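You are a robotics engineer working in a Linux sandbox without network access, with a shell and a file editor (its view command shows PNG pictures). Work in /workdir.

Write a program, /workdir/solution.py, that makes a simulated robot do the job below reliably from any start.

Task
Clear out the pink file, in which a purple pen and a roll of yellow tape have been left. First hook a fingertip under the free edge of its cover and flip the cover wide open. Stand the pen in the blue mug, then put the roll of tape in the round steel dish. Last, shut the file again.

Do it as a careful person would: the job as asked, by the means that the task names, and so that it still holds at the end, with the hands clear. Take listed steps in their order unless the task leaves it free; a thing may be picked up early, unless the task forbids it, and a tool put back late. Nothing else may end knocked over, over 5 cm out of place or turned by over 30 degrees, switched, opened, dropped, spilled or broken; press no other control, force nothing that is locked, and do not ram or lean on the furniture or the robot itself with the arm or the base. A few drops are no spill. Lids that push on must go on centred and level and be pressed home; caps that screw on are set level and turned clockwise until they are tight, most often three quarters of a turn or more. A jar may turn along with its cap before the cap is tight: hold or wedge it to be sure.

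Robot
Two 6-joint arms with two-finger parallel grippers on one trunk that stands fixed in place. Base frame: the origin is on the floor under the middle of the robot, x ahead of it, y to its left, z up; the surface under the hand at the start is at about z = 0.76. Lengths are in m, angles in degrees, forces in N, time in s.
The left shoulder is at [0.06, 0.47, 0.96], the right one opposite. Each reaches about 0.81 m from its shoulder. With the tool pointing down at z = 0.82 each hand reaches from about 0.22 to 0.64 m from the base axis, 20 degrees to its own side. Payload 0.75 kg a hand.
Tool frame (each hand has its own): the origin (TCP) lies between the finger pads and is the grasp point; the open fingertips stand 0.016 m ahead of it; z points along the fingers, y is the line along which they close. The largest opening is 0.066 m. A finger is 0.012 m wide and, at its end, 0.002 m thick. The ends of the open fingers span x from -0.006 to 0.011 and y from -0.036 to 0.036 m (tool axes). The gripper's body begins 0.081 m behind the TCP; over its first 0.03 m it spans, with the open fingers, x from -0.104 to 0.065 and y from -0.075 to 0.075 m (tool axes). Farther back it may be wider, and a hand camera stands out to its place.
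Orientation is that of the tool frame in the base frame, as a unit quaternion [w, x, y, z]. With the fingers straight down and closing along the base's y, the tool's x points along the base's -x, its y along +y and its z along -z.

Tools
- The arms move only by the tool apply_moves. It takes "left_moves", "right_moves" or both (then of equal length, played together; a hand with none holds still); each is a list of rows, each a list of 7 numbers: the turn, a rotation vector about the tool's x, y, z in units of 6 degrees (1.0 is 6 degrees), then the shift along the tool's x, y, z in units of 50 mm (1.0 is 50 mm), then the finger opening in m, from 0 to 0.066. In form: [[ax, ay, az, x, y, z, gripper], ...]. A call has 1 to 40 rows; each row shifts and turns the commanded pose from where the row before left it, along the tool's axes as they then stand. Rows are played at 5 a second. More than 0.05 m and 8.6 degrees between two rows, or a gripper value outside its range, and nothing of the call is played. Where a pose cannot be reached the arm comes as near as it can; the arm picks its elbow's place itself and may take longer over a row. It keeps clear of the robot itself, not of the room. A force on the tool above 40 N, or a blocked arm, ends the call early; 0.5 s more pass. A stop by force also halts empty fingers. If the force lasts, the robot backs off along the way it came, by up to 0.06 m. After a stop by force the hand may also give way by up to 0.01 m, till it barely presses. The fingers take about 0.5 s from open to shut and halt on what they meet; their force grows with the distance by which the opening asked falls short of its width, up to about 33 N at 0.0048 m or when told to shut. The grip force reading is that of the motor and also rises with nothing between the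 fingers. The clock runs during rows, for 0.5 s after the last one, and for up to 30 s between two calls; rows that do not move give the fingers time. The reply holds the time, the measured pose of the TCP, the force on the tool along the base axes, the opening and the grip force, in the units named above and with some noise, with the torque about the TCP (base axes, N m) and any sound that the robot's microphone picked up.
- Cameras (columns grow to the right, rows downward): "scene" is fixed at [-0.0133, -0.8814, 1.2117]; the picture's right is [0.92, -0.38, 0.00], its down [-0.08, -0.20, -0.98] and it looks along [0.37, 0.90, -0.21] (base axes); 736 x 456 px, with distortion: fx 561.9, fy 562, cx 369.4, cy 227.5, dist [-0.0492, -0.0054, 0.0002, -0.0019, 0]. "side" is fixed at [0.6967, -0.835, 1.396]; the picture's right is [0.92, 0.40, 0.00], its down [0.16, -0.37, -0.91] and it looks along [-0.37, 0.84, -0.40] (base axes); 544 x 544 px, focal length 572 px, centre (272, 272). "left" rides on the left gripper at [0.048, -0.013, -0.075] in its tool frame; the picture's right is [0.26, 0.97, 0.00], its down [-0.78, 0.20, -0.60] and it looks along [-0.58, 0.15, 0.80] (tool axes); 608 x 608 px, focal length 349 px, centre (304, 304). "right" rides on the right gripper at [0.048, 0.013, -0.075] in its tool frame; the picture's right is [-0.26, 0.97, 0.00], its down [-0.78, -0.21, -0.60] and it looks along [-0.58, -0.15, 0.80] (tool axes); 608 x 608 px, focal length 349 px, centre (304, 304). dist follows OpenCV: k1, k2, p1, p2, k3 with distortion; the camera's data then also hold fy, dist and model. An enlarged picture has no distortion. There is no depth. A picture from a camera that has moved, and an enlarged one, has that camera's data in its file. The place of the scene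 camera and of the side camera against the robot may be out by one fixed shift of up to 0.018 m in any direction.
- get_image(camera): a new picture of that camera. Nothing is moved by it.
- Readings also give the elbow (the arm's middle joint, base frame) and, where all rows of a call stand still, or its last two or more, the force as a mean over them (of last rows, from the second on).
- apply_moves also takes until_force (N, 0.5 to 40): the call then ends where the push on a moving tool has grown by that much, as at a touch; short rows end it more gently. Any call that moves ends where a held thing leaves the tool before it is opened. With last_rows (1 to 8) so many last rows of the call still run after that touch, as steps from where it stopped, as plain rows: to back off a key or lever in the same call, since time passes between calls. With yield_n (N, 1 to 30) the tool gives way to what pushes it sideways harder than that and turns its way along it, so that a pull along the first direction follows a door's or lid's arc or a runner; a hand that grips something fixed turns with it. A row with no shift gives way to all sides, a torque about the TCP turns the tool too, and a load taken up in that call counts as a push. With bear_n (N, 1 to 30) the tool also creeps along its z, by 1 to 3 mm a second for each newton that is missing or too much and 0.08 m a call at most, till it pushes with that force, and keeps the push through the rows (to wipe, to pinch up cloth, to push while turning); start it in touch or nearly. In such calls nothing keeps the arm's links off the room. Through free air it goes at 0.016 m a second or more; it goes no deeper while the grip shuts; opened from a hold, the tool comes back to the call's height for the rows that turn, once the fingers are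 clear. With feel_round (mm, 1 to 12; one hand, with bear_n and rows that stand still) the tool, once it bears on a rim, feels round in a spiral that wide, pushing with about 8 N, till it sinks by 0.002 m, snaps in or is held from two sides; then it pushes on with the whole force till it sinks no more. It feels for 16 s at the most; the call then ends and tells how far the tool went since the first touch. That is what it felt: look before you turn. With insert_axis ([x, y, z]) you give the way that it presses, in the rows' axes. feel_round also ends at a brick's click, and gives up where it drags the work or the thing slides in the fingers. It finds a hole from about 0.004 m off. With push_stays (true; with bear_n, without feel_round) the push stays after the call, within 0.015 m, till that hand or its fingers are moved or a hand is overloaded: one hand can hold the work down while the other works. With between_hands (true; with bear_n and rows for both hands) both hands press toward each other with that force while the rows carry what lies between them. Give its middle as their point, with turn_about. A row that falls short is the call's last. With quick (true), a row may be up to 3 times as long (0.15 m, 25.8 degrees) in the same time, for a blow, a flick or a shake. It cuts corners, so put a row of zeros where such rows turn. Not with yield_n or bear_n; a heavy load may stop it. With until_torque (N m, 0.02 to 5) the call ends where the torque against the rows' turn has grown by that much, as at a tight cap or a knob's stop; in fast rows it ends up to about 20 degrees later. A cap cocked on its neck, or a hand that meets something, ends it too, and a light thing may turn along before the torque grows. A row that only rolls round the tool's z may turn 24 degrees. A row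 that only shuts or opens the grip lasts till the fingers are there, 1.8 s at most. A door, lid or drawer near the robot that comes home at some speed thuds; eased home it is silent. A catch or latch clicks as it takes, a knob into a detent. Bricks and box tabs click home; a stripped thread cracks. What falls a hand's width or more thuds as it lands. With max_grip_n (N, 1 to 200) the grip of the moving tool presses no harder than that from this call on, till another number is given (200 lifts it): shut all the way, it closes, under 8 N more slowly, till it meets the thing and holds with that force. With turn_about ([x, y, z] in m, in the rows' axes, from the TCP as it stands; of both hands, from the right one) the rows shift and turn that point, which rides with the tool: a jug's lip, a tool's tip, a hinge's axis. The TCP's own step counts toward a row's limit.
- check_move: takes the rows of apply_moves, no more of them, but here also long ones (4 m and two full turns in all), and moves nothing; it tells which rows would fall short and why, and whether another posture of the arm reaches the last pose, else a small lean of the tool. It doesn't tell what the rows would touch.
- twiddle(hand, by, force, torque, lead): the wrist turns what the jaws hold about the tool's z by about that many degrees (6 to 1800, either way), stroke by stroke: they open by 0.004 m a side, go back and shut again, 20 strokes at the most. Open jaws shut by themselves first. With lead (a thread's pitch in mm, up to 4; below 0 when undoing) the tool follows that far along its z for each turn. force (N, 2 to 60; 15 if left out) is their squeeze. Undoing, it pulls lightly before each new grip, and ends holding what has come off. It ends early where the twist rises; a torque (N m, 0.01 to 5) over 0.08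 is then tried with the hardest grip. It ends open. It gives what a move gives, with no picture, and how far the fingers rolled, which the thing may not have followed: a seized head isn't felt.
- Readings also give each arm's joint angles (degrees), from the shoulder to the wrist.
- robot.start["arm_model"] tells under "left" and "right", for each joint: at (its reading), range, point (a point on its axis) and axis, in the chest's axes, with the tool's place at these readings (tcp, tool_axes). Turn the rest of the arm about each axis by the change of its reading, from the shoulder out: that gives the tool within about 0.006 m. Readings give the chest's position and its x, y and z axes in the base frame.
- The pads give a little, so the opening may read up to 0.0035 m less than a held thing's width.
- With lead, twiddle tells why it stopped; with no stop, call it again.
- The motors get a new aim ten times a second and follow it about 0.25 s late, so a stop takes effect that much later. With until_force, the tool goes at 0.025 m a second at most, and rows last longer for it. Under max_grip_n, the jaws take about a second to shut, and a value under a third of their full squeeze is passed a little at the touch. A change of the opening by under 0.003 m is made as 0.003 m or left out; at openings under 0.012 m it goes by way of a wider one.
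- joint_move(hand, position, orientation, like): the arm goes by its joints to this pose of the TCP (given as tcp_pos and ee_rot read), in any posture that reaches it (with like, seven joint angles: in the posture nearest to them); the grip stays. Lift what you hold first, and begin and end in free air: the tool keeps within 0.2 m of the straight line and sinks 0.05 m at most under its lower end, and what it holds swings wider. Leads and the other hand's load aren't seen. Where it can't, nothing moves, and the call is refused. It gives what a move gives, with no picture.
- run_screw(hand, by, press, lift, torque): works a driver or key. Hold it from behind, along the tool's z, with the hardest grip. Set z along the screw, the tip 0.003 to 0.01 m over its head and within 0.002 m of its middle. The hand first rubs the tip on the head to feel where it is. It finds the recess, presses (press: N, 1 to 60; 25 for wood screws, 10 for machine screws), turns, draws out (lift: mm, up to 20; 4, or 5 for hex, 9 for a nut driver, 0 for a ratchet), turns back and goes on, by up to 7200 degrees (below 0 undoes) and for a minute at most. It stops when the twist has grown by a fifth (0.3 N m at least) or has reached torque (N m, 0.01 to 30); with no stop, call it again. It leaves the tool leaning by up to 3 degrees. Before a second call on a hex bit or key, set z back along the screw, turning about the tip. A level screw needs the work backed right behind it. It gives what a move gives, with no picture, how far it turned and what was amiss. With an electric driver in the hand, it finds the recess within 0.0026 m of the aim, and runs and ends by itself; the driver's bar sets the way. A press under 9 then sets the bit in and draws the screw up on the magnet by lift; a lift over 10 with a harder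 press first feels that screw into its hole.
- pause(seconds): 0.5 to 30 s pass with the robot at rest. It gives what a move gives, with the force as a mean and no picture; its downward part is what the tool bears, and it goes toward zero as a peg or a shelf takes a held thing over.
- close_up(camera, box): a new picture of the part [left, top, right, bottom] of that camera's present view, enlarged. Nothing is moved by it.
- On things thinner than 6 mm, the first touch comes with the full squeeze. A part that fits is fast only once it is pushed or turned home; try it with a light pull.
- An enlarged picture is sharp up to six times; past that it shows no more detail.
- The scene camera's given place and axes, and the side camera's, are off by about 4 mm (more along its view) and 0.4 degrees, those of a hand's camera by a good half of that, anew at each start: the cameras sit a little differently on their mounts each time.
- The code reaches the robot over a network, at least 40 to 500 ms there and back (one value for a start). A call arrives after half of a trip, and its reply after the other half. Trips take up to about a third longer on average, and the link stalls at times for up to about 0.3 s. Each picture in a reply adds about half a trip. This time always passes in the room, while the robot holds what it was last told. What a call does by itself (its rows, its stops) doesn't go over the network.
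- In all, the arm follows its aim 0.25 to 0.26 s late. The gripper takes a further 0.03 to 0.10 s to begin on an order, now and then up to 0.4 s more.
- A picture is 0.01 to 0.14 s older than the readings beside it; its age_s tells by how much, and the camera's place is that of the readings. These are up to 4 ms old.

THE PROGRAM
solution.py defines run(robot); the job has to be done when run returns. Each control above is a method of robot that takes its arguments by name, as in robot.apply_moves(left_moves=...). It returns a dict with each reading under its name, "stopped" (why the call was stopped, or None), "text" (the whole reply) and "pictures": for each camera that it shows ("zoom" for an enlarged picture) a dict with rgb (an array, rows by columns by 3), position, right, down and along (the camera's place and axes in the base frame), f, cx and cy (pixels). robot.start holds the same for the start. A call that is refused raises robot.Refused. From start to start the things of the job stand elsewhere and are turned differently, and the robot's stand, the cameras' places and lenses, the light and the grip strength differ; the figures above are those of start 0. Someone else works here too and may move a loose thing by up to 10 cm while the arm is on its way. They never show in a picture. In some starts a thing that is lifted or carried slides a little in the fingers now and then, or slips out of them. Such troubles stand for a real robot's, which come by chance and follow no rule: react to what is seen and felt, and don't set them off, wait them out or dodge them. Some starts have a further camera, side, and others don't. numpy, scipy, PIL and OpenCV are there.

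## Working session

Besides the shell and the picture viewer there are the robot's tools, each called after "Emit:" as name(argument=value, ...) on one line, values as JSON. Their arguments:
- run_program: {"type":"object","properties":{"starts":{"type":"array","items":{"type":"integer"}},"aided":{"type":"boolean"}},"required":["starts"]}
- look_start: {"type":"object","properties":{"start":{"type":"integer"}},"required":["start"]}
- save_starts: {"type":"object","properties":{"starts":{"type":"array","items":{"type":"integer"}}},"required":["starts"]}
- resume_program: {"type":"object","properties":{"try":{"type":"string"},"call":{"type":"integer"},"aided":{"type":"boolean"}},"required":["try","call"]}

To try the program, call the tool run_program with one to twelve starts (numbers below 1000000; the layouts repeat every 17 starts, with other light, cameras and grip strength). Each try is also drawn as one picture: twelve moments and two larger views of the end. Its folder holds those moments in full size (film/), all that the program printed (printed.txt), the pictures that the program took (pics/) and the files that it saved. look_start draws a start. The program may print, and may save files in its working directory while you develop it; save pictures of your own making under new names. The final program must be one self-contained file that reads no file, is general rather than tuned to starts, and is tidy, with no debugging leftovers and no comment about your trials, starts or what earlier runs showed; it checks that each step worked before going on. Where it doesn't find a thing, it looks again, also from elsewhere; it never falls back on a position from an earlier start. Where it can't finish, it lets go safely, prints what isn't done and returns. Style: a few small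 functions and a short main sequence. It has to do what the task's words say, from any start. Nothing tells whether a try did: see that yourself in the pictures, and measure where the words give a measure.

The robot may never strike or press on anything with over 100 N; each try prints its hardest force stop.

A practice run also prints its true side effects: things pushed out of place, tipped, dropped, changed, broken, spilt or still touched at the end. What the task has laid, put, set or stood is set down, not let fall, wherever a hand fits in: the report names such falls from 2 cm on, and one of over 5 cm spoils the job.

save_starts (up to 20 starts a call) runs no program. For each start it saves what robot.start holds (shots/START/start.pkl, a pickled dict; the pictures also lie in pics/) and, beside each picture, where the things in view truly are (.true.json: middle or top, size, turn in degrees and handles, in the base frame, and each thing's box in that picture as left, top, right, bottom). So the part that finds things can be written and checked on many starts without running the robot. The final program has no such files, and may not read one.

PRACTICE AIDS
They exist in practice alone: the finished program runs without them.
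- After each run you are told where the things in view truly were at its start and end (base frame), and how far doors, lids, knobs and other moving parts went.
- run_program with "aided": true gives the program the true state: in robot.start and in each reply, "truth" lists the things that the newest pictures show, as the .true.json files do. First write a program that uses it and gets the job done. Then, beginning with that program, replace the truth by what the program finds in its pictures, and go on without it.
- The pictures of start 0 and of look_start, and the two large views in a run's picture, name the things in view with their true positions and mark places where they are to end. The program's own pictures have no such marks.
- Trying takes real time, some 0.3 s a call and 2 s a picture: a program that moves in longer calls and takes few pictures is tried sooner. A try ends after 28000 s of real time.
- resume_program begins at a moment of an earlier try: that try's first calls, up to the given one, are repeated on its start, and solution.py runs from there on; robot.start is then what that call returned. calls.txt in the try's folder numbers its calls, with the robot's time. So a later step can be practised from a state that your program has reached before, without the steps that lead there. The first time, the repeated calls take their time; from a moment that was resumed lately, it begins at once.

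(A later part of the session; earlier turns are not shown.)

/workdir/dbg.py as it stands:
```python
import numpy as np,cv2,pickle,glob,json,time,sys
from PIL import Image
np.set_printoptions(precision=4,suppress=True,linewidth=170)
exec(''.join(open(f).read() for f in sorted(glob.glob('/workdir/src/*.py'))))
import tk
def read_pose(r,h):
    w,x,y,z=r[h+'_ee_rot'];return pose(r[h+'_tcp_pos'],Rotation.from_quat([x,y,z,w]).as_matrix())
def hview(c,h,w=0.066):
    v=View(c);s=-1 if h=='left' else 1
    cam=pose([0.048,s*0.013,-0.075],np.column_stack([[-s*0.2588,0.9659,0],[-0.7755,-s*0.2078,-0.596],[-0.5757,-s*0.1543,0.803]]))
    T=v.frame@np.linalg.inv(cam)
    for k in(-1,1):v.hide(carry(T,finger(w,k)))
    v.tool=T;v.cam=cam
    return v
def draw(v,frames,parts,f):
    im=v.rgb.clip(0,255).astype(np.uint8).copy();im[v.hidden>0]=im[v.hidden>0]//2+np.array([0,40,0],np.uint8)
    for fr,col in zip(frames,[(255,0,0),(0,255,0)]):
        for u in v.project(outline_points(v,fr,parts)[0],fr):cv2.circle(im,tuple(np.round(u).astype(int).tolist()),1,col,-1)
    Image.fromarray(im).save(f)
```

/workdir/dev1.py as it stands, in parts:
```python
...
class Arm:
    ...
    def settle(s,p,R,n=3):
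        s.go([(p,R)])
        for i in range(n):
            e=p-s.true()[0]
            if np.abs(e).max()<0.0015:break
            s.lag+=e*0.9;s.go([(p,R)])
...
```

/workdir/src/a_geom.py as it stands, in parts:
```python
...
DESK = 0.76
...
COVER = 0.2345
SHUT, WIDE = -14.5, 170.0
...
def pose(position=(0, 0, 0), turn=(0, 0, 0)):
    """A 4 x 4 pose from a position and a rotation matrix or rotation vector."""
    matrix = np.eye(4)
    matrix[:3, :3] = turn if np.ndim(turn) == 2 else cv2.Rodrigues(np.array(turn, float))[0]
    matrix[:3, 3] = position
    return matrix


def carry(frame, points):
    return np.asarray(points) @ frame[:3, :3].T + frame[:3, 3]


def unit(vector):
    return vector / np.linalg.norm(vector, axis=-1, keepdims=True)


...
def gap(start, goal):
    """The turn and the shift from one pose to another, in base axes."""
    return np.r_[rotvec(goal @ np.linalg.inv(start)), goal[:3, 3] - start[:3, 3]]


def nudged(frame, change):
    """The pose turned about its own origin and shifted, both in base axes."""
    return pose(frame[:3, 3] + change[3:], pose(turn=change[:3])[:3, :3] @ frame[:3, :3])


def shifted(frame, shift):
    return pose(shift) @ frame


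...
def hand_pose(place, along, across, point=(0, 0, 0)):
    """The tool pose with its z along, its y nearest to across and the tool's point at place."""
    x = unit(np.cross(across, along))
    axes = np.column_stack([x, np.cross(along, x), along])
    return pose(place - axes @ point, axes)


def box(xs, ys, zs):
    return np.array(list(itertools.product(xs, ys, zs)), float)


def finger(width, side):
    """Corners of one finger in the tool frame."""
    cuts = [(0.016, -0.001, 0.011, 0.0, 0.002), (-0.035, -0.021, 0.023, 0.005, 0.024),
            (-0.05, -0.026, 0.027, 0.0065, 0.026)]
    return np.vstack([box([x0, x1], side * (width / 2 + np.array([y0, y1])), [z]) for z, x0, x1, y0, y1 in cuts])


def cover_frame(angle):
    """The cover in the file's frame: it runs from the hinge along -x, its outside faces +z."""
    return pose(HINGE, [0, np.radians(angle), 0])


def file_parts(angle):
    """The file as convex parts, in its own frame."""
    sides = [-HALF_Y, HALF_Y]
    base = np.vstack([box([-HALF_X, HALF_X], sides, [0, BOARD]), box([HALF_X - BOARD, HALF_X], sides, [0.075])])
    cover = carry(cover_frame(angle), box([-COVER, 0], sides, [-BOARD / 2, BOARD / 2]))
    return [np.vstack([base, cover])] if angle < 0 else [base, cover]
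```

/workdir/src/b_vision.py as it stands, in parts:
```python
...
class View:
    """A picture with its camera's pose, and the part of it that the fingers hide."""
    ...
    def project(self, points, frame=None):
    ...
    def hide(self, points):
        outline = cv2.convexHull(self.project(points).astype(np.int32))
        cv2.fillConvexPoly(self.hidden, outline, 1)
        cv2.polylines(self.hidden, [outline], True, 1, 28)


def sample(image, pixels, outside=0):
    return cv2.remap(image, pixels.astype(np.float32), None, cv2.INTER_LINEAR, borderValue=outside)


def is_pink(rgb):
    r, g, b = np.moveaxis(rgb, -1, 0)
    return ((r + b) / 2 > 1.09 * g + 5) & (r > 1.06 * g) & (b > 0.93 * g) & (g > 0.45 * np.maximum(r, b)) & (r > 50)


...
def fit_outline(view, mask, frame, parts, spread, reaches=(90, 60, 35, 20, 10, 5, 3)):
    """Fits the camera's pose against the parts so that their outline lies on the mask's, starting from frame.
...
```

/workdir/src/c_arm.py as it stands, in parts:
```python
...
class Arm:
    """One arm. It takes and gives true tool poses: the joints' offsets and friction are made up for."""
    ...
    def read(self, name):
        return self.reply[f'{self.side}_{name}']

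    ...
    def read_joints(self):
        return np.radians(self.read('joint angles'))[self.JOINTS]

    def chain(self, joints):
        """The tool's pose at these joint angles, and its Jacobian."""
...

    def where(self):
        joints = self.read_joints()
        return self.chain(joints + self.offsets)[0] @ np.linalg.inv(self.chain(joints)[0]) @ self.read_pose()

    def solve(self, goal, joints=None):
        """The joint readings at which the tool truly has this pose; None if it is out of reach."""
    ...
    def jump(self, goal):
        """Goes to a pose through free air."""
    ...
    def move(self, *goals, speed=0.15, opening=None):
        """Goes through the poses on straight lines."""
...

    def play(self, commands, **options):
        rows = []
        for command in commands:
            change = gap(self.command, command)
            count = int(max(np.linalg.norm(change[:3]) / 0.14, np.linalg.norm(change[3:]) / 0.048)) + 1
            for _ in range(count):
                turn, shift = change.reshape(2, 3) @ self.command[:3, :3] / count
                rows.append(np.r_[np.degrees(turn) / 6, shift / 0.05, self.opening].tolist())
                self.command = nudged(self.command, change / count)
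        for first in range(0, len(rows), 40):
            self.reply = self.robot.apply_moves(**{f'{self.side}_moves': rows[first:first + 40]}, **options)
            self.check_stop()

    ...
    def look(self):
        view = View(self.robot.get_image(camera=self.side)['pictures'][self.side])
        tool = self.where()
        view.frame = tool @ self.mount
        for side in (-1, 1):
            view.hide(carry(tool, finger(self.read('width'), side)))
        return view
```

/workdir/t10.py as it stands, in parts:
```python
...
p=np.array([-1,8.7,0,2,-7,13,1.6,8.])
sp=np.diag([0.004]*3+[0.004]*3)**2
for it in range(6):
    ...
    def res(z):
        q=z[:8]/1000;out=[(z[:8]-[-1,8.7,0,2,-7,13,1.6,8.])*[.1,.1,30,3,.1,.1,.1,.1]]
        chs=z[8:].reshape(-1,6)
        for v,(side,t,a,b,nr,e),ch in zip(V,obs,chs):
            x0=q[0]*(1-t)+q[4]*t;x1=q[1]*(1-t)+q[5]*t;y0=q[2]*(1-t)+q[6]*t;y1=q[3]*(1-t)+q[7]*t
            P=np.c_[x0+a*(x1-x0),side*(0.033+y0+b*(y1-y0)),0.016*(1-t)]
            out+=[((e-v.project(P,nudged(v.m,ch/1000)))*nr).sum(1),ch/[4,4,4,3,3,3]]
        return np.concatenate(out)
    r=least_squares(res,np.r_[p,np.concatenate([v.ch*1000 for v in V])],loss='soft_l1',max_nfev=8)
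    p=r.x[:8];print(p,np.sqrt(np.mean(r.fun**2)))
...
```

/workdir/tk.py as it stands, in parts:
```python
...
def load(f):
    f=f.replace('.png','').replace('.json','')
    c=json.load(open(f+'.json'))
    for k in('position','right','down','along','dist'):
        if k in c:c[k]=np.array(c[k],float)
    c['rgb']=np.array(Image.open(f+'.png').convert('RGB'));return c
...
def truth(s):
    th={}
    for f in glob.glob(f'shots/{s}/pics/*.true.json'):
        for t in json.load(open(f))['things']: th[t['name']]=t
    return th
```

View /workdir/v/b.png

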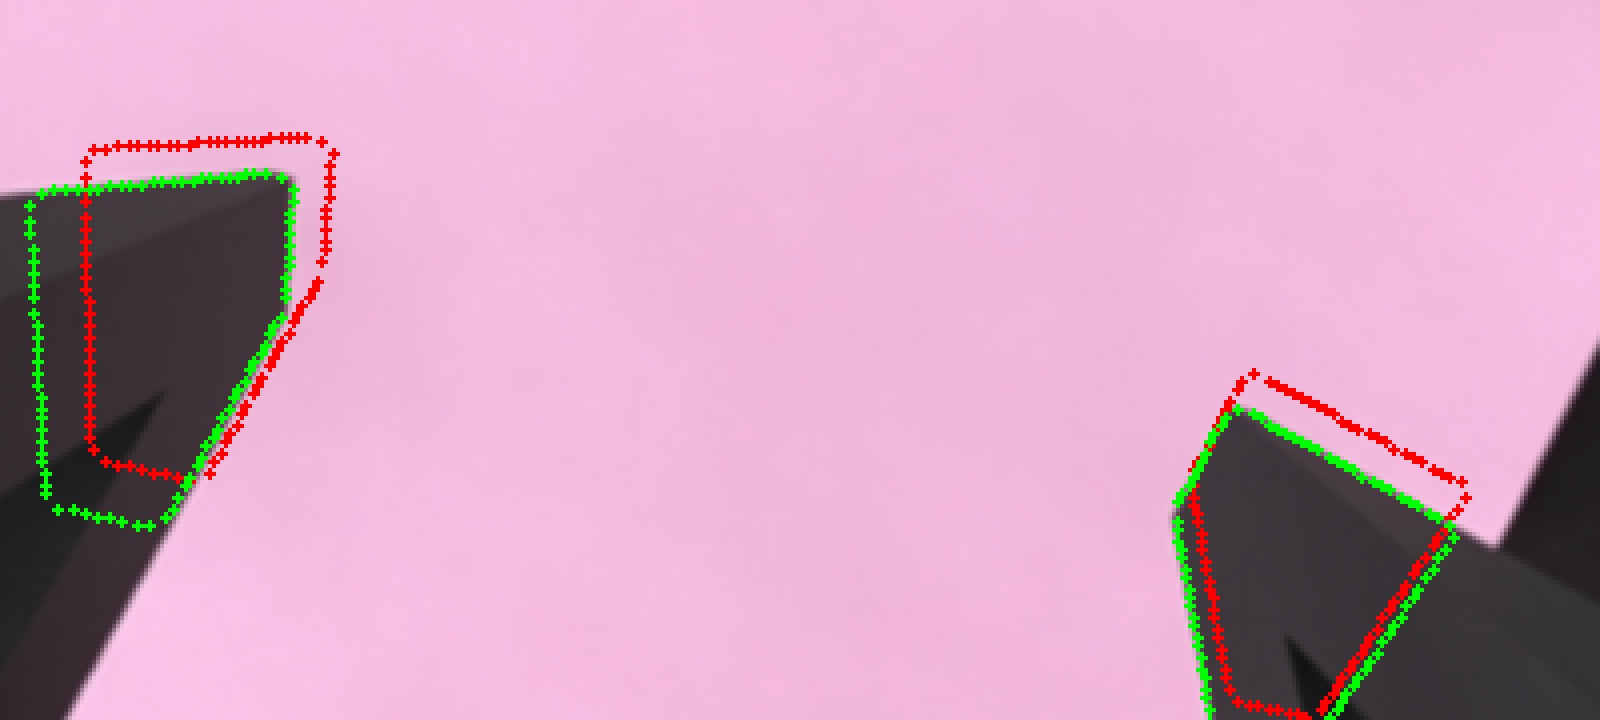

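```bash
cd /workdir && sed -i 's/sp=np.diag(\[0.004\]\*3+\[0.004\]\*3)\*\*2/sp=np.diag([0.0001]*3+[0.004]*3)**2/; s#ch/\[4,4,4,3,3,3\]\]#ch/[.02,.02,.02,3,3,3]]#; s/max_nfev=8/max_nfev=30,x_scale="jac"/' t10.py && sed -i 's/        return np.concatenate(out)/        out.append(chs[:,3:].mean(0)*[20,0,20]);return np.concatenate(out)/' t10.py && time python3 t10.py && python3 -c "
from PIL import Image
a=Image.open('v/a.png').crop((110,160,510,340)).resize((1600,720),Image.NEAREST);a.save('v/b.png')"
```

```text
[-0.4681  9.0535  0.0792  1.0606 -8.0711 12.3436  2.5904  8.4419] 1.4933539449471265
[-0.1471  9.4181  0.0535  0.8425 -8.123  12.5434  2.8082  8.3603] 1.5605330839979767
[-0.2061  9.6388  0.0576 -0.0164 -8.3686 12.4723  2.9433  8.4512] 1.4727059057576992
('right', 0) [ 0.  0. -0.] [ 2.1 -0.9 -0.7] 0.45 tcp [-2.1  0.9  0.7]
('right', 1) [ 0.  0. -0.] [-0.3 -2.9  2.4] 0.39 tcp [ 0.3  2.9 -2.4]
('right', 2) [ 0.  0. -0.] [-1.   1.1  2.5] 0.62 tcp [ 1.  -1.1 -2.5]
('right', 3) [ 0.  0. -0.] [-2.7 -1.9  5.2] 0.35 tcp [ 2.7  1.9 -5.2]
('right', 4) [ 0.  0. -0.] [-0.8 -0.9  2.3] 0.46 tcp [ 0.8  0.9 -2.3]
('right', 5) [ 0.  0. -0.] [-3.   1.5  4.9] 0.49 tcp [ 3.  -1.5 -4.9]
('right', 6) [-0.  0.  0.] [ 2.9  0.3 -2.9] 0.45 tcp [-2.9 -0.3  2.9]
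('right', 8) [ 0.  0. -0.] [-1.1 -4.4  2.2] 0.36 tcp [ 1.1  4.4 -2.2]
('right', 9) [ 0.  0. -0.] [ 0.5  1.1 -0.6] 0.45 tcp [-0.5 -1.1  0.6]
('right', 10) [ 0.  0. -0.] [-4.6 -2.8  7. ] 0.33 tcp [ 4.6  2.8 -7. ]
('right', 11) [ 0.  0. -0.] [ 1.2 -0.6  2.5] 0.52 tcp [-1.2  0.6 -2.5]
('right', 12) [ 0.  0. -0.] [ 3.6 -0.9 -0.4] 0.44 tcp [-3.6  0.9  0.4]
('left', 0) [-0. -0.  0.] [-2.1 -0.   4.2] 0.63 tcp [ 2.1  0.  -4.2]
('left', 1) [-0.  0.  0.] [2.8 0.6 0.7] 0.5 tcp [-2.8 -0.6 -0.7]
('left', 2) [ 0.  0. -0.] [ 2.  -0.3  1.6] 0.6 tcp [-2.   0.3 -1.6]
('left', 3) [-0.  0.  0.] [-0.   3.   5.9] 0.4 tcp [ 0.  -3.  -5.9]
('left', 4) [ 0.  0. -0.] [1.2 0.7 1. ] 0.63 tcp [-1.2 -0.7 -1. ]
('left', 5) [-0.  0.  0.] [-4.2  1.4  7.6] 0.43 tcp [ 4.2 -1.4 -7.6]
('left', 6) [-0.  0.  0.] [ 1.8 -0.6 -1.1] 0.47 tcp [-1.8  0.6  1.1]
('left', 8) [-0.  0. -0.] [-3.1  1.3  3.2] 0.43 tcp [ 3.1 -1.3 -3.2]
('left', 9) [-0. -0.  0.] [ 4.1  0.4 -3.4] 0.59 tcp [-4.1 -0.4  3.4]
('left', 10) [-0.  0.  0.] [1.9 1.9 0.7] 0.55 tcp [-1.9 -1.9 -0.7]
('left', 11) [-0. -0.  0.] [-4.3  1.   8.4] 0.35 tcp [ 4.3 -1.  -8.4]
('left', 12) [-0.  0.  0.] [1.3 1.4 3.1] 0.62 tcp [-1.3 -1.4 -3.1]
real	0m23.846s
user	0m27.925s
sys	0m0.403s
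```

```bash
cd /workdir && cat > t11.py <<'EOF'
from dbg import *
from scipy.optimize import least_squares
rows=[]
for h in('right','left'):
  for s in (0,1,2,3,4,5,6,8,9,10,11,12):
    f=sorted(glob.glob(f'runs/007_start{s}/pics/*{h}.png'))[-1]
    c=tk.load(f);br=cv2.GaussianBlur(c['rgb'].astype(np.float32).sum(-1),(0,0),0.7)
    if h=='left':br=br[:,::-1].copy()
    out=[]
    for (U,L,du,dl) in (((187.5,255),(200.4,281.2),(-0.88,0.47),(-0.17,0.98)),((415,198),(416.6,231.4),(1,0.06),(0.47,0.88))):
        U,L,du,dl=map(np.array,(U,L,du,dl))
        for reach in(18,10,5,4):
            lines=[]
            for a,b in((U+du*8,U+du*35),(U*0.75+L*0.25,U*0.25+L*0.75),(L+dl*6,L+dl*35)):
                P=np.linspace(a,b,15);t=unit(b-a);n=np.array([t[1],-t[0]])
                st=np.arange(-reach,reach+.1,0.5)
                g=np.abs(np.gradient(sample(br,P[:,None]+st[:,None]*n),axis=1))
                g=np.maximum(g-0.5*g.max(1,keepdims=True),0)
                E=P+((g@st)/g.sum(1))[:,None]*n
                vx,vy,x0,y0=cv2.fitLine(E.astype(np.float32),cv2.DIST_HUBER,0,0.01,0.01).ravel()
                d=np.array([vx,vy])*np.sign(np.array([vx,vy])@t)
                lines.append((np.array([x0,y0]),d))
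            def X(l,m):
                k=np.linalg.solve(np.c_[l[1],-m[1]],m[0]-l[0]);return l[0]+k[0]*l[1]
            U,L,du,dl=X(lines[0],lines[1]),X(lines[1],lines[2]),lines[0][1],lines[2][1]
        out+=[*U,*L,np.degrees(np.arctan2(du[1],du[0])),np.degrees(np.arctan2(dl[1],dl[0]))]
    rows.append(out);print(h,s,np.round(out,1))
rows=np.array(rows);np.save('v/tips.npy',rows)
C=rows[:,[0,1,2,3,6,7,8,9]]
print(C.mean(0));u,sv,vt=np.linalg.svd(C-C.mean(0));print(sv/np.sqrt(24));print(vt[:5])
EOF
python3 t11.py
```

```text
right 0 [192.6 255.8 206.8 283.3 151.2 100.9 411.7 200.5 414.1 234.3   5.   62.7]
right 1 [193.6 252.1 207.5 279.7 151.7 100.9 414.1 196.8 416.6 231.1   4.1  62.2]
right 2 [179.3 253.5 194.5 282.2 152.6 102.2 412.6 195.2 414.9 230.8   3.5  62.4]
right 3 [184.  250.5 198.9 279.  152.7 101.8 411.9 192.5 414.6 228.5   3.6  62.1]
right 4 [185.1 252.7 200.4 281.7 151.8 101.3 416.8 193.3 419.2 229.7   3.7  62. ]
right 5 [171.8 251.8 188.1 281.3 153.  103.  408.8 191.3 411.7 228.6   2.7  62.4]
right 6 [191.8 255.6 205.9 283.4 151.2 101.4 411.9 200.5 414.3 234.3   5.3  62.9]
right 8 [197.9 247.5 211.4 275.2 151.8 100.5 418.2 191.4 419.8 225.    2.9  61.5]
right 9 [183.8 253.3 198.8 282.1 152.2 102.  411.3 196.7 413.4 231.9   4.5  62.9]
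right 10 [181.3 247.5 196.7 277.5 152.9 102.1 417.4 188.6 419.3 225.7   2.7  61.9]
right 11 [187.4 258.6 202.2 287.  151.3 101.2 414.2 201.3 416.5 236.1   4.9  62.4]
right 12 [194.3 261.1 208.6 289.  150.3 100.6 419.3 205.6 421.3 240.6   6.7  62.4]
left 0 [178.3 253.1 194.3 283.1 152.2 102.2 420.2 192.3 421.5 229.5   3.9  61.6]
left 1 [191.7 260.4 206.  288.4 150.8 101.3 417.1 204.5 419.2 239.    5.9  62.3]
left 2 [186.4 261.3 201.3 289.7 150.8 101.1 415.2 203.7 417.6 239.    5.8  62.4]
left 3 [190.4 259.7 205.  287.7 150.9 100.8 417.1 202.3 419.4 237.2   5.2  62.2]
left 4 [189.  257.2 203.7 285.5 151.1 100.9 418.1 198.8 419.6 233.4   4.1  61.7]
left 5 [178.9 246.8 194.3 275.3 153.5 102.3 409.2 186.4 412.1 223.    2.4  61.9]
left 6 [187.7 255.9 202.2 283.8 151.1 101.2 407.7 199.5 410.4 233.8   4.7  62.6]
left 8 [182.5 246.  198.1 276.4 153.  102.2 424.5 185.  425.4 222.2   1.6  60.8]
left 9 [195.9 257.8 209.7 285.5 150.5 100.7 414.7 203.7 416.5 236.9   6.1  62.7]
left 10 [194.2 257.1 208.5 285.4 150.6 100.5 422.5 199.9 424.5 235.3   5.   61.4]
left 11 [176.4 246.9 192.  276.3 153.4 102.4 408.8 187.5 411.  223.7   2.4  62.1]
left 12 [189.4 259.8 204.5 288.7 150.6 100.9 424.1 201.8 425.7 237.8   5.1  61.4]
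[186.8266 254.2487 201.6368 282.7994 415.3154 196.6342 417.4383 231.9799]
[12.2476  6.8042  5.5588  0.5523  0.3035  0.1658  0.075   0.0466]
[[-0.4607 -0.3418 -0.4193 -0.2971 -0.1467 -0.46   -0.1419 -0.3919]
 [ 0.3972 -0.3039  0.3657 -0.2943  0.432  -0.3075  0.3888 -0.3117]
 [ 0.4146 -0.1774  0.3358 -0.2714 -0.5681  0.0252 -0.5234 -0.1136]
 [-0.0796 -0.5704 -0.1306 -0.4344  0.0917  0.3839  0.0716  0.5493]
 [-0.0297  0.1384  0.135  -0.0895 -0.453  -0.559   0.4161  0.5127]]
```

```bash
cd /workdir && cat > t12.py <<'EOF'
from dbg import *
from scipy.optimize import least_squares
rows=np.load('v/tips.npy')
c=tk.load('runs/007_start0/pics/003_right');v=hview(c,'right');m=np.linalg.inv(v.tool)@v.frame
def model(p,sh):
    x0,x1,y0,y1,z,ux,uy,lx,ly=p/1000
    out=[]
    for s in(-1,1):
        P=np.array([[x1,s*(0.033+y1),z],[x0,s*(0.033+y0),z],[x1+ux,s*(0.033+y1+uy),z-0.01],[x0+lx,s*(0.033+y0+ly),z-0.01]])
        u=v.project(P,shifted(m,sh/1000))
        a=lambda d:np.degrees(np.arctan2(d[1],d[0]))
        out+=[*u[0],*u[1],a(u[2]-u[0]),a(u[3]-u[1])]
    return np.array(out)
for fixz in(16,None):
  def res(z):
    sh=z[9:].reshape(-1,3)
    return np.r_[np.concatenate([(model(z[:9],s)-r) for s,r in zip(sh,rows)]),sh.mean(0)*[5,0,5],(z[4]-16)*(30 if fixz else 0.01),z[2]*30]
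  r=least_squares(res,np.r_[-1,9,0,1,16,2,4,-4,1,np.zeros(72)])
  print(r.x[:9],np.sqrt(np.mean(r.fun**2)));sh=r.x[9:].reshape(-1,3);print(sh.mean(0),sh.std(0),sh[[0,12,10,22]],r.fun[:288].reshape(24,12).mean(0))
EOF
python3 t12.py
```

```text
[-1.3051  9.0647  0.0002  0.0768 15.9999  2.0798  4.1004 -3.4346  0.9072] 0.29584082747479157
[-0.     -0.0879  0.003 ] [2.1897 1.0581 2.3869] [[ 2.336   0.1645 -3.3919]
 [-2.8889 -0.2473  4.6113]
 [ 1.1662  0.2893  0.2205]
 [-3.1893  1.518   0.5071]] [-0.2526 -0.0328  0.2393 -0.0551 -0.1001 -0.0059 -0.1581  0.1564  0.185  -0.0785 -0.0778 -0.0053]
[-1.3043  9.0655 -0.      0.0761 15.9952  2.0797  4.1004 -3.4346  0.9071] 0.29583878803966673
[-0.     -0.0881 -0.    ] [2.1897 1.058  2.3868] [[ 2.336   0.1643 -3.3947]
 [-2.8888 -0.2475  4.6081]
 [ 1.1662  0.2891  0.2175]
 [-3.1892  1.5178  0.5041]] [-0.2527 -0.0327  0.2381 -0.0545 -0.1001 -0.0059 -0.1582  0.1564  0.1863 -0.0786 -0.0778 -0.0053]
```

```bash
cd /workdir && cat >> t12.py <<'EOF'
def tipm(side,w=0.066):
    return np.vstack([box([-0.0013,0.0091],side*(w/2+np.array([0,0.0001])),[0.016]),box([-0.0068,0.0124],side*(w/2+np.array([0.0015,0.0066])),[0.0])])
sp=np.diag([0.0001]*3+[0.004]*3)**2
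k=0
for h in('right','left'):
  for s in (0,1,2,3,4,5,6,8,9,10,11,12):
    f=sorted(glob.glob(f'runs/007_start{s}/pics/*{h}.png'))[-1]
    c=tk.load(f);v=hview(c,h);v.hidden[:]=0
    v.m=np.linalg.inv(v.tool)@v.frame
    br=v.rgb.sum(-1)
    mask=br<0.6*np.median(br[is_pink(v.rgb)])
    ch,info,share=fit_outline(v,mask,v.m,[tipm(-1),tipm(1)],sp,(25,20,10,5,3))
    print(h,s,(ch[3:]*1000).round(1),(ch[3:]*1000*[1,1 if h=='right' else -1,1]-sh[k]).round(1),round(share,2));k+=1
    if k==10:draw(v,[v.m,nudged(v.m,ch)],[tipm(-1),tipm(1)],'v/a.png')
EOF
python3 t12.py | tail -24
```

```text
right 0 [ 2.4  0.2 -3.4] [0. 0. 0.] 0.65
right 1 [ 1.4 -0.5 -3.4] [-0.   0.1  0.1] 0.65
right 2 [-1.6  1.1  2.1] [-0.   0.1  0.2] 0.65
right 3 [-1.1  0.6 -0.5] [-0.   0.   0.1] 0.65
right 4 [-1.1 -0.4  1. ] [ 0. -0.  0.] 0.65
right 5 [-3.2  2.1  3.3] [-0.   0.   0.1] 0.65
right 6 [ 2.1  0.3 -2.9] [-0.  0.  0.] 0.65
right 8 [ 0.7 -2.  -4.5] [0.  0.  0.2] 0.65
right 9 [-0.2  1.  -0.4] [ 0.   0.1 -0. ] 0.65
right 10 [-2.9 -0.2  1.9] [0.  0.1 0.1] 0.65
right 11 [1.2 0.3 0.2] [ 0. -0.  0.] 0.65
right 12 [ 2.9 -0.9 -0.3] [ 0.   0.1 -0.1] 0.65
left 0 [-2.8  0.2  4.7] [0.1 0.1 0.1] 0.65
left 1 [ 2.3  0.4 -0. ] [-0.1  0.1  0.1] 0.65
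left 2 [ 1.4 -0.3  1.5] [ 0. -0.  0.] 0.65
left 3 [1.7 0.5 0.4] [ 0.  -0.   0.1] 0.65
left 4 [0.6 0.6 0.7] [ 0.1 -0.   0.1] 0.65
left 5 [-2.9 -1.1 -0.1] [ 0.  -0.   0.2] 0.65
left 6 [ 1.7 -1.3 -2.7] [ 0.1 -0.   0.1] 0.65
left 8 [-4.   1.6  3.5] [0.  0.1 0.2] 0.65
left 9 [ 3.3  0.4 -3.3] [ 0.   0.1 -0. ] 0.65
left 10 [1.3 1.8 0.3] [-0.   0.   0.1] 0.65
left 11 [-3.2 -1.6  0.6] [0.  0.  0.1] 0.65
left 12 [0.6 1.5 3.1] [-0.  0.  0.] 0.65
```

```bash
cd /workdir && python3 - <<'EOF'
s=open('src/a_geom.py').read()
a=s.index('def finger');b=s.index('def cover_frame')
s=s[:a]+'''def finger(width, side, length=0.066):
    """Corners of one finger in the tool frame, from its tip back."""
    cuts = [([-0.0013 - 0.343 * back, 0.0091 + 0.208 * back], [0.091 * back, 0.0001 + 0.41 * back], 0.016 - back)
            for back in (0, length)]
    return np.vstack([box(xs, side * (width / 2 + np.array(ys)), [z]) for xs, ys, z in cuts])


'''+s[b:]
open('src/a_geom.py','w').write(s)
EOF
cat > src/d_find.py <<'EOF'


# ---------------------------------------------------------------- where things are

def on_desk(x, y, yaw=0.0):
    return pose([x, y, DESK], [0, 0, yaw])


def search(view, mask, inside, outside, places):
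    """The place (x, y, yaw) that puts most inside points on the mask and most outside points off it."""
    points = np.vstack([inside, outside])
    turned = {yaw: carry(on_desk(0, 0, yaw), points) for yaw in np.unique(places[:, 2])}
    pixels = view.project(np.array([turned[yaw] + [x, y, 0] for x, y, yaw in places]))
    hits = sample(mask * (1 - view.hidden), pixels)
    scores = hits[:, :len(inside)].mean(1) - hits[:, len(inside):].mean(1)
    return places[scores.argmax()], scores.max()


class Cell:
    """The robot with what is known of the file. Each look at the file also calibrates the arm that looks."""

    def __init__(self, robot):
        self.robot, self.right, self.left = robot, Arm(robot, 'right'), Arm(robot, 'left')
        self.place, self.angle = np.zeros(3), SHUT
        self.spread = np.diag(np.r_[0, 0, 0, np.radians([2, 1, 1, 4, 2.5, 2] * 2)] ** 2)

    @property
    def file(self):
        return on_desk(*self.place)

    def scene(self):
        return View(self.robot.get_image(camera='scene')['pictures']['scene'])

    def find_file(self, view):
        """Searches the whole desk for the file."""
        cover = cover_frame(self.angle)
        inside = carry(cover, box(np.linspace(-0.225, -0.01, 7), np.linspace(-0.15, 0.15, 9), [0]))
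        outside = carry(cover, np.vstack([box(np.linspace(-COVER, 0, 9), [-0.19, 0.19], [0]),
                                          box([-COVER - 0.025, 0.025], np.linspace(-0.15, 0.15, 9), [0])]))
        places = box(np.arange(0.25, 0.55, 0.012), np.arange(-0.4, 0.45, 0.015), np.radians(np.arange(-30, 31, 10)))
        place, score = search(view, is_pink(view.rgb), inside, outside, places)
        if score > 0.3:
            self.place = place
            self.spread[:3], self.spread[:, :3] = 0, 0
            self.spread[:3, :3] = np.diag([0.02, 0.03, 0.1]) ** 2
        return score > 0.3

    def fit_file(self, arm, view):
        """Corrects the file's place and the arm's joint offsets from the file's outline in a hand picture."""
        joints = slice(3, 9) if arm is self.right else slice(9, 15)
        state = np.r_[self.place, self.right.offsets, self.left.offsets]
        spread = self.spread + np.diag(np.r_[0.0005, 0.0005, 0.002, [0.002] * 12] ** 2)

        def camera(values):
            return np.linalg.inv(on_desk(*values[:3])) @ arm.where(values[joints]) @ arm.mount

        slope = np.array([gap(camera(state), camera(state + step)) for step in 1e-5 * np.eye(15)]).T / 1e-5
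        doubt = slope @ spread @ slope.T + np.diag([0.001] * 3 + [0.0005] * 3) ** 2
        change, information, share = fit_outline(view, is_pink(view.rgb), camera(state), file_parts(self.angle), doubt)
        debug('fit', arm.side, np.degrees(change[:3]), change[3:] * 1000, share, change @ np.linalg.solve(doubt, change))
        if share < 0.6:
            return False
        gain = spread @ slope.T
        state = state + gain @ np.linalg.solve(doubt, change)
        self.spread = spread - gain @ information @ np.linalg.solve(np.eye(6) + doubt @ information, gain.T)
        self.place, self.right.offsets, self.left.offsets = np.split(state, [3, 9])
        view.frame = arm.where() @ arm.mount
        return True
EOF
python3 - <<'EOF'
s=open('/workdir/src/c_arm.py').read()
s=s.replace('''    def where(self):
        joints = self.read_joints()
        return self.chain(joints + self.offsets)[0] @''','''    def where(self, offsets=None):
        joints, offsets = self.read_joints(), self.offsets if offsets is None else offsets
        return self.chain(joints + offsets)[0] @''')
s=s.replace('''        for side in (-1, 1):
            view.hide(carry(tool, finger(self.read('width'), side)))
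        return view
''','''        for side in (-1, 1):
            view.hide(carry(tool, finger(self.read('width'), side)))
        return view

    def find_fingers(self):
        """Measures where the camera sits on the hand, from the fingertips against the pink cover."""
        view = self.look()
        view.hidden[:] = 0
        bright, tips = view.rgb.sum(-1), [finger(self.read('width'), side, 0.016) for side in (-1, 1)]
        dark = bright < 0.6 * np.median(bright[200:260, 250:350])
        spread = np.diag([0.0001] * 3 + [0.004] * 3) ** 2
        change, _, share = fit_outline(view, dark, self.mount, tips, spread, (25, 20, 10, 5, 3))
        debug('fingers', change[3:] * 1000, share)
        if share > 0.55:
            self.mount = nudged(self.mount, change)
        return share > 0.55
''')
open('/workdir/src/c_arm.py','w').write(s)
s=open('/workdir/dbg.py').read()
s=s.replace("import tk","import tk\ndef debug(*a):print(*a)")
open('/workdir/dbg.py','w').write(s)
EOF
cat > t13.py <<'EOF'
from dbg import *
class Rb:pass
for s in range(17):
    r=Rb();r.start=pickle.load(open(f'shots/{s}/start.pkl','rb'))
    c=Cell(r);t=time.time()
    v=View(r.start['pictures']['scene'])
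    ok=c.find_file(v)
    print(s,ok,c.place-[0.37,tk.truth(s)['file cover']['centre'][1],0],round(time.time()-t,2))
print(c.right.mount,c.left.mount)
EOF
python3 t13.py
```

```text
0 True [0.012 0.035 0.   ] 0.19
1 True [ 0.   -0.01  0.  ] 0.12
2 True [0.    0.005 0.   ] 0.11
3 True [0.012 0.035 0.   ] 0.11
4 True [0.    0.005 0.   ] 0.11
5 True [0.    0.005 0.   ] 0.11
6 True [0.   0.02 0.  ] 0.11
7 True [0. 0. 0.] 0.12
8 True [0.024 0.05  0.   ] 0.11
9 True [ 0.    -0.005  0.   ] 0.11
10 True [0.024 0.005 0.   ] 0.12
11 True [0.012 0.035 0.   ] 0.1
12 True [-0.012  0.005  0.   ] 0.12
13 True [-0.024  0.005  0.   ] 0.12
14 True [0.012 0.005 0.   ] 0.11
15 True [ 0.024 -0.01   0.   ] 0.11
16 True [0.   0.01 0.  ] 0.1
[[-0.2566 -0.7756 -0.5765  0.0474]
 [ 0.9665 -0.2054 -0.1536  0.0114]
 [ 0.0007 -0.5967  0.8025 -0.072 ]
 [ 0.      0.      0.      1.    ]] [[ 0.257  -0.7742 -0.5782  0.0474]
 [ 0.9664  0.2067  0.1528 -0.0123]
 [ 0.0012 -0.5981  0.8014 -0.0741]
 [ 0.      0.      0.      1.    ]]
```

```bash
cd /workdir && cat > t14.py <<'EOF'
from dbg import *
for s in range(6):
    st=pickle.load(open(f'shots/{s}/start.pkl','rb'))
    for h in('right','left'):
        m=np.linalg.inv(read_pose(st,h))@View(st['pictures'][h]).frame
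        print(s,h,m[:3,3],m[:3,2])
L=pickle.load(open('runs/004_start0/log.pkl','rb'))
print(type(L),len(L),[type(x) for x in L[0]] if not isinstance(L[0],dict) else L[0].keys())
EOF
python3 t14.py; sed -n 1,30p t8.py
```

```text
0 right [ 0.0476  0.0117 -0.0719] [-0.5788 -0.1524  0.8011]
0 left [ 0.0475 -0.0122 -0.0741] [-0.5783  0.1534  0.8013]
1 right [ 0.0475  0.0115 -0.072 ] [-0.5776 -0.1521  0.802 ]
1 left [ 0.0472 -0.0125 -0.0744] [-0.5754  0.1514  0.8038]
2 right [ 0.0475  0.0114 -0.0721] [-0.5739 -0.1517  0.8047]
2 left [ 0.0476 -0.0122 -0.0738] [-0.5755  0.1546  0.8029]
3 right [ 0.0475  0.0119 -0.0719] [-0.5785 -0.1543  0.801 ]
3 left [ 0.0473 -0.0121 -0.074 ] [-0.5782  0.1541  0.8012]
4 right [ 0.0475  0.0117 -0.0722] [-0.5779 -0.153   0.8017]
4 left [ 0.0473 -0.0122 -0.0743] [-0.5779  0.1516  0.8019]
5 right [ 0.0474  0.0114 -0.0718] [-0.576  -0.1519  0.8032]
5 left [ 0.0474 -0.012  -0.0742] [-0.5754  0.1519  0.8037]
<class 'tuple'> 2 dict_keys(['left', 'right'])
from dbg import *
for d in ['runs/004_start0','runs/004_start11']:
  am,log=pickle.load(open(d+'/log.pkl','rb'));out=[]
  for k,L in enumerate(log):
    h=L['h'];v=hview(L['c'],h);F=pose([0.37,L['y0'],DESK]);fr=np.linalg.inv(F)@v.frame
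    t=time.time();x,I,sh=fit_file(v,fr,SHUT,np.diag([0.07]*3+[0.03]*3)**2);t=time.time()-t
    T=read_pose(L['r'],h);e=gap(T,F@nudged(fr,x)@np.linalg.inv(v.frame)@T)
    sd=np.sqrt(np.diag(np.linalg.inv(I+1e-6*np.eye(6))))
    if sh>0.5 and sd[3:].max()<0.004: out.append((h,L['r'][h+'_joint angles'],T[:3,3],T[:3,:3],e,sd))
    if k<12:print(k,h[0],np.degrees(e[:3]).round(1),(e[3:]*1000).round(1),round(sh,2),(sd[3:]*1000).round(1),round(t,2))
    draw(v,[fr,nudged(fr,x)],file_parts(SHUT),f'v/d{k}.png')
  pickle.dump((am,out),open(d+'/fit.pkl','wb'))
for n in ['004','006','012','017','021']:
    v=hview(tk.load(f'runs/005_start0/pics/{n}_right'),'right');F=pose([0.37,0.15,DESK]);fr=np.linalg.inv(F)@v.frame
    x,I,sh=fit_file(v,fr,SHUT,np.diag([0.07]*3+[0.03]*3)**2)
    e=gap(v.tool,F@nudged(fr,x)@np.linalg.inv(v.cam));sd=np.sqrt(np.diag(np.linalg.inv(I+1e-6*np.eye(6))))
    print(n,np.degrees(e[:3]).round(1),(e[3:]*1000).round(1),round(sh,2),(sd[3:]*1000).round(1))
    draw(v,[fr,nudged(fr,x)],file_parts(SHUT),f'v/e{n}.png')
```

```bash
cd /workdir && cat > t14.py <<'EOF'
from dbg import *
class Rb:pass
for d in ['runs/004_start0','runs/004_start11']:
  am,log=pickle.load(open(d+'/log.pkl','rb'))
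  r=Rb();r.start=pickle.load(open(f'shots/{d.split("start")[1]}/start.pkl','rb'))
  for L in log[::3]:
    h=L['h'];m=np.linalg.inv(read_pose(L['r'],h))@View(L['c']).frame
    a=Arm(r,h);a.reply=L['r']
    e=gap(a.chain(a.read_joints())[0],a.read_pose())
    m2=np.linalg.inv(a.chain(a.read_joints())[0])@View(L['c']).frame
    print(h,m[:3,3],m[:3,2],'fk-read',np.degrees(e[:3]).round(2),(e[3:]*1000).round(1),m2[:3,3],L['r'][h+'_joint angles'])
EOF
python3 t14.py
```

```text
right [ 0.0474  0.0118 -0.0721] [-0.5765 -0.1531  0.8026] fk-read [ 0.02 -0.13 -0.05] [ 0.2 -0.2  0.1] [ 0.0473  0.0116 -0.0721] [72.3, 17.6, 0.0, 97.9, -30.8, 27.1, 94.9]
right [ 0.0474  0.0113 -0.0721] [-0.5777 -0.1521  0.802 ] fk-read [ 0.06 -0.01 -0.03] [0.1 0.3 0.8] [ 0.0469  0.0117 -0.0726] [79.2, 38.4, 0.0, 55.7, -32.9, 68.4, 86.1]
right [ 0.0477  0.0113 -0.0722] [-0.578  -0.1521  0.8017] fk-read [-0.13 -0.    0.04] [-0.5  0.1  0.2] [ 0.048   0.0116 -0.0725] [76.1, 29.1, 0.0, 74.9, -28.7, 52.8, 88.4]
right [ 0.0476  0.0116 -0.0719] [-0.5783 -0.1553  0.8008] fk-read [-0.04  0.06  0.09] [-0.6  0.1  0.4] [ 0.0472  0.0119 -0.0724] [58.7, 26.3, 0.0, 80.8, 7.5, 45.0, -35.5]
right [ 0.0476  0.0114 -0.0721] [-0.5772 -0.1535  0.8021] fk-read [ 0.08 -0.01 -0.05] [ 0.2  0.1 -0.3] [ 0.0476  0.0113 -0.0718] [60.3, 20.5, 0.0, 77.4, 7.2, 56.0, 12.7]
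left [ 0.0472 -0.0121 -0.0743] [-0.5772  0.1527  0.8023] fk-read [-0.03  0.02  0.03] [-0.3 -0.1 -0.1] [ 0.0476 -0.0121 -0.0742] [11.8, -22.9, 0.0, 138.4, 46.3, 54.4, -12.8]
left [ 0.0474 -0.012  -0.074 ] [-0.5778  0.1505  0.8022] fk-read [-0.01  0.04  0.1 ] [-0.1  0.4 -0.2] [ 0.047 -0.012 -0.074] [60.8, -21.7, 0.0, 117.8, -17.3, 55.2, 157.0]
left [ 0.0474 -0.0122 -0.0741] [-0.5775  0.1539  0.8017] fk-read [-0.04 -0.04 -0.05] [-0.2  0.1  0.3] [ 0.0476 -0.0122 -0.0744] [5.8, -25.7, 0.0, 131.7, 41.0, 67.6, -8.0]
left [ 0.0473 -0.0125 -0.074 ] [-0.576   0.1534  0.8029] fk-read [-0.02  0.03 -0.01] [0.  0.  0.2] [ 0.0473 -0.0123 -0.0742] [50.3, -20.6, 0.0, 119.0, -8.7, 60.6, -36.7]
left [ 0.0474 -0.012  -0.0743] [-0.5789  0.1504  0.8015] fk-read [0.14 0.11 0.04] [-0.2  0.4 -0.3] [ 0.0476 -0.0118 -0.0743] [46.7, -29.8, 0.0, 137.0, -2.1, 37.8, 48.1]
right [ 0.0475  0.0115 -0.0719] [-0.5767 -0.154   0.8023] fk-read [ 0.02 -0.01  0.04] [-0.2  0.4  0.1] [ 0.0477  0.0119 -0.0719] [37.2, -30.5, 0.0, 148.8, 29.3, 22.8, 14.1]
right [ 0.0474  0.0118 -0.072 ] [-0.5764 -0.1542  0.8024] fk-read [-0.   -0.05 -0.01] [ 0.2 -0.2  0.1] [ 0.0472  0.0116 -0.072 ] [65.9, -17.3, 0.0, 130.5, -36.3, 44.4, 87.7]
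right [ 0.0475  0.0118 -0.072 ] [-0.5764 -0.1554  0.8023] fk-read [ 0.03 -0.02  0.02] [ 0.1  0.1 -0.1] [ 0.0475  0.0118 -0.0718] [55.1, -25.3, 0.0, 138.0, -19.0, 34.4, 67.5]
right [ 0.0475  0.0114 -0.0716] [-0.5776 -0.1545  0.8016] fk-read [-0.07  0.1   0.01] [-0.2 -0.2  0. ] [ 0.0475  0.0113 -0.0718] [48.5, -9.9, 0.0, 104.9, 1.1, 71.1, 48.1]
right [ 0.0473  0.0113 -0.0721] [-0.5756 -0.1558  0.8027] fk-read [ 0.01 -0.05  0.03] [ 0.   0.2 -0.3] [ 0.0475  0.0113 -0.0718] [29.8, -29.1, 0.0, 146.0, 37.2, 34.1, 4.0]
right [ 0.0474  0.0115 -0.0722] [-0.5779 -0.1528  0.8017] fk-read [0.   0.08 0.07] [-0.   0.2 -0.2] [ 0.0476  0.0115 -0.0719] [40.8, -2.1, 0.0, 91.1, 8.7, 76.6, 129.6]
left [ 0.0471 -0.012  -0.0737] [-0.5753  0.1534  0.8034] fk-read [0.02 0.01 0.03] [ 0.2  0.1 -0.1] [ 0.0471 -0.0122 -0.0736] [76.7, 40.6, 0.0, 35.2, -22.2, 80.7, 165.4]
left [ 0.0471 -0.012  -0.074 ] [-0.5771  0.1514  0.8025] fk-read [ 0.01  0.01 -0.04] [-0.3  0.3 -0.3] [ 0.0474 -0.0123 -0.0738] [61.8, 38.2, 0.0, 47.3, -0.2, 76.4, -27.6]
left [ 0.0472 -0.012  -0.0739] [-0.578   0.1525  0.8017] fk-read [0.06 0.01 0.01] [ 0.1  0.8 -0.2] [ 0.0479 -0.012  -0.0739] [71.5, 30.6, 0.0, 59.6, -15.0, 72.2, -16.3]
left [ 0.0471 -0.012  -0.0739] [-0.5782  0.1516  0.8016] fk-read [-0.12 -0.1   0.01] [ 0.2 -0.1  0.8] [ 0.047  -0.0117 -0.0744] [70.3, 26.4, 0.0, 74.0, -17.1, 55.6, -12.7]
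```

```bash
cd /workdir && python3 - <<'EOF'
s=open('/workdir/src/c_arm.py').read()
s=s.replace('''    def where(self, offsets=None):
        joints, offsets = self.read_joints(), self.offsets if offsets is None else offsets
        return self.chain(joints + offsets)[0] @ np.linalg.inv(self.chain(joints)[0]) @ self.read_pose()
''','''    def where(self, offsets=None):
        return self.chain(self.read_joints() + (self.offsets if offsets is None else offsets))[0]
''')
s=s.replace('''    def play(self''','''    def settle(self, goal, within=0.0015):
        """Goes to a pose and corrects what the readings show to be missing."""
        self.move(goal, speed=0.08)
        miss = np.zeros(6)
        for _ in range(3):
            rest = gap(self.where(), goal)
            debug('settle', rest[3:] * 1000, np.degrees(self.read_joints() - self.solve(goal, self.aimed)))
            if np.abs(rest[3:]).max() < within:
                break
            miss[3:] += rest[3:]
            self.move(nudged(goal, miss))

    def play(self''')
open('/workdir/src/c_arm.py','w').write(s)
EOF
cat > build.py <<'EOF'
import sys,glob,re
src=''.join(open(f).read() for f in sorted(glob.glob('/workdir/src/*.py')))
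if len(sys.argv)>1:
    src+='\n\n'+open('/workdir/dev/base.py').read()+''.join('\n'+open(f).read() for f in sys.argv[1:] if f!='-')
else:
    src=re.sub(r'^ *debug\(.*\n','',src,flags=re.M)
open('/workdir/solution.py','w').write(src)
EOF
mkdir -p dev && cat > dev/base.py <<'EOF'
np.set_printoptions(precision=2,suppress=True,linewidth=170)
def debug(*a):print(*[round(float(x),3) if isinstance(x,(float,np.floating)) else x for x in a])
def truth(arm,*names):
    return [(t['name'],t.get('now',t.get('centre',t.get('top')))) for t in arm.reply.get('truth',[]) if any(n in t['name'] for n in names)]
EOF
cat > dev/d3.py <<'EOF'
def park(arm):
    arm.jump(hand_pose([0.3,arm.sign*0.5,1.15],-UP,[0,1,0]))
def viewpoint(arm,target,distance):
    for tilt in range(15,60,10):
        goal=hand_pose(target,aim(-90*arm.sign,tilt),[0,1,0],distance*np.array([-0.45,0,0.9]))
        q=arm.solve(goal)
        if q is not None and q[2]>0.8:return goal
def fork(cell,angle):
    A=[0,20,45,90,130,170]
    r,az,tl=[np.interp(angle,A,v) for v in([0.205,0.2,0.195,0.18,0.15,0.125],[90,88,85,80,72,66],[55,62,68,72,68,62])]
    cov=cover_frame(angle)
    return cell.file@hand_pose(carry(cov,[-r,-HALF_Y,0]),aim(az,tl),cov[:3,2],[0.004,0,-0.018])
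def run(robot):
    cell=Cell(robot);R,L=cell.right,cell.left
    cell.find_file(View(robot.start['pictures']['scene']));debug(cell.place)
    for arm in(L,R):
        if arm is L:park(R)
        arm.jump(viewpoint(arm,carry(cell.file,[0.01,0.02*arm.sign,0.05]),0.15))
        arm.find_fingers();cell.fit_file(arm,arm.look());debug(cell.place*1000,np.degrees(arm.offsets))
        if arm is L:park(L)
    hook=lambda x,y,z:cell.file@hand_pose([-0.105+x,-HALF_Y+y,0.008+z],aim(88,33),UP,[0.004,-0.033,0.016])
    R.move(hook(0.0,-0.03,0.08));cell.fit_file(R,R.look());debug(cell.place*1000,np.degrees(R.offsets))
    R.settle(hook(0.0,-0.015,0.025));cell.fit_file(R,R.look());debug(cell.place*1000,np.degrees(R.offsets))
    R.settle(hook(0.0,-0.004,0.002));cell.fit_file(R,R.look());debug(cell.place*1000,np.degrees(R.offsets))
    def st(n):debug(n,(np.linalg.inv(cell.file)@R.where()@[0.004,-0.033,0.016,1])[:3]*1000-[-105,-160,0],R.read('force'),R.read('joint angles'),truth(R,'cover','lever'))
    zoom=lambda:robot.close_up(camera='side',box=[180,280,320,420])
    st('pre');zoom()
    R.move(hook(0,0.009,0),speed=0.02);st('in');zoom()
    R.move(hook(0,0.012,0.02),speed=0.03);st('lift');zoom();R.look()
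    R.move(hook(-0.002,0.025,0.04),speed=0.04);st('lift');zoom();R.look()
    for A in ([0,10,20],[30,40,50],[60,70,80],[90,100],[110,120],[130,140],[150,160],[170]):
        R.move(*[fork(cell,a) for a in A],speed=0.1);st(A);cell.scene();R.look()
    R.move(shifted(fork(cell,170),[0,0,-0.005]));st('down')
    R.move(shifted(fork(cell,170),[-0.01,-0.07,0.0]),speed=0.08);st('out');debug(R.reply['text'])
    R.move(shifted(fork(cell,150),[-0.05,-0.12,0.08]))
    cell.angle=WIDE
    R.jump(viewpoint(R,carry(cell.file,[0.03,-0.04,0.02]),0.2));cell.fit_file(R,R.look());cell.scene()
    park(R)
    L.jump(viewpoint(L,carry(cell.file,[0.03,0.04,0.02]),0.2));cell.fit_file(L,L.look());cell.scene()
    print(L.reply.get('truth'))
EOF
python3 build.py dev/d3.py
```

```text
(no output)
```

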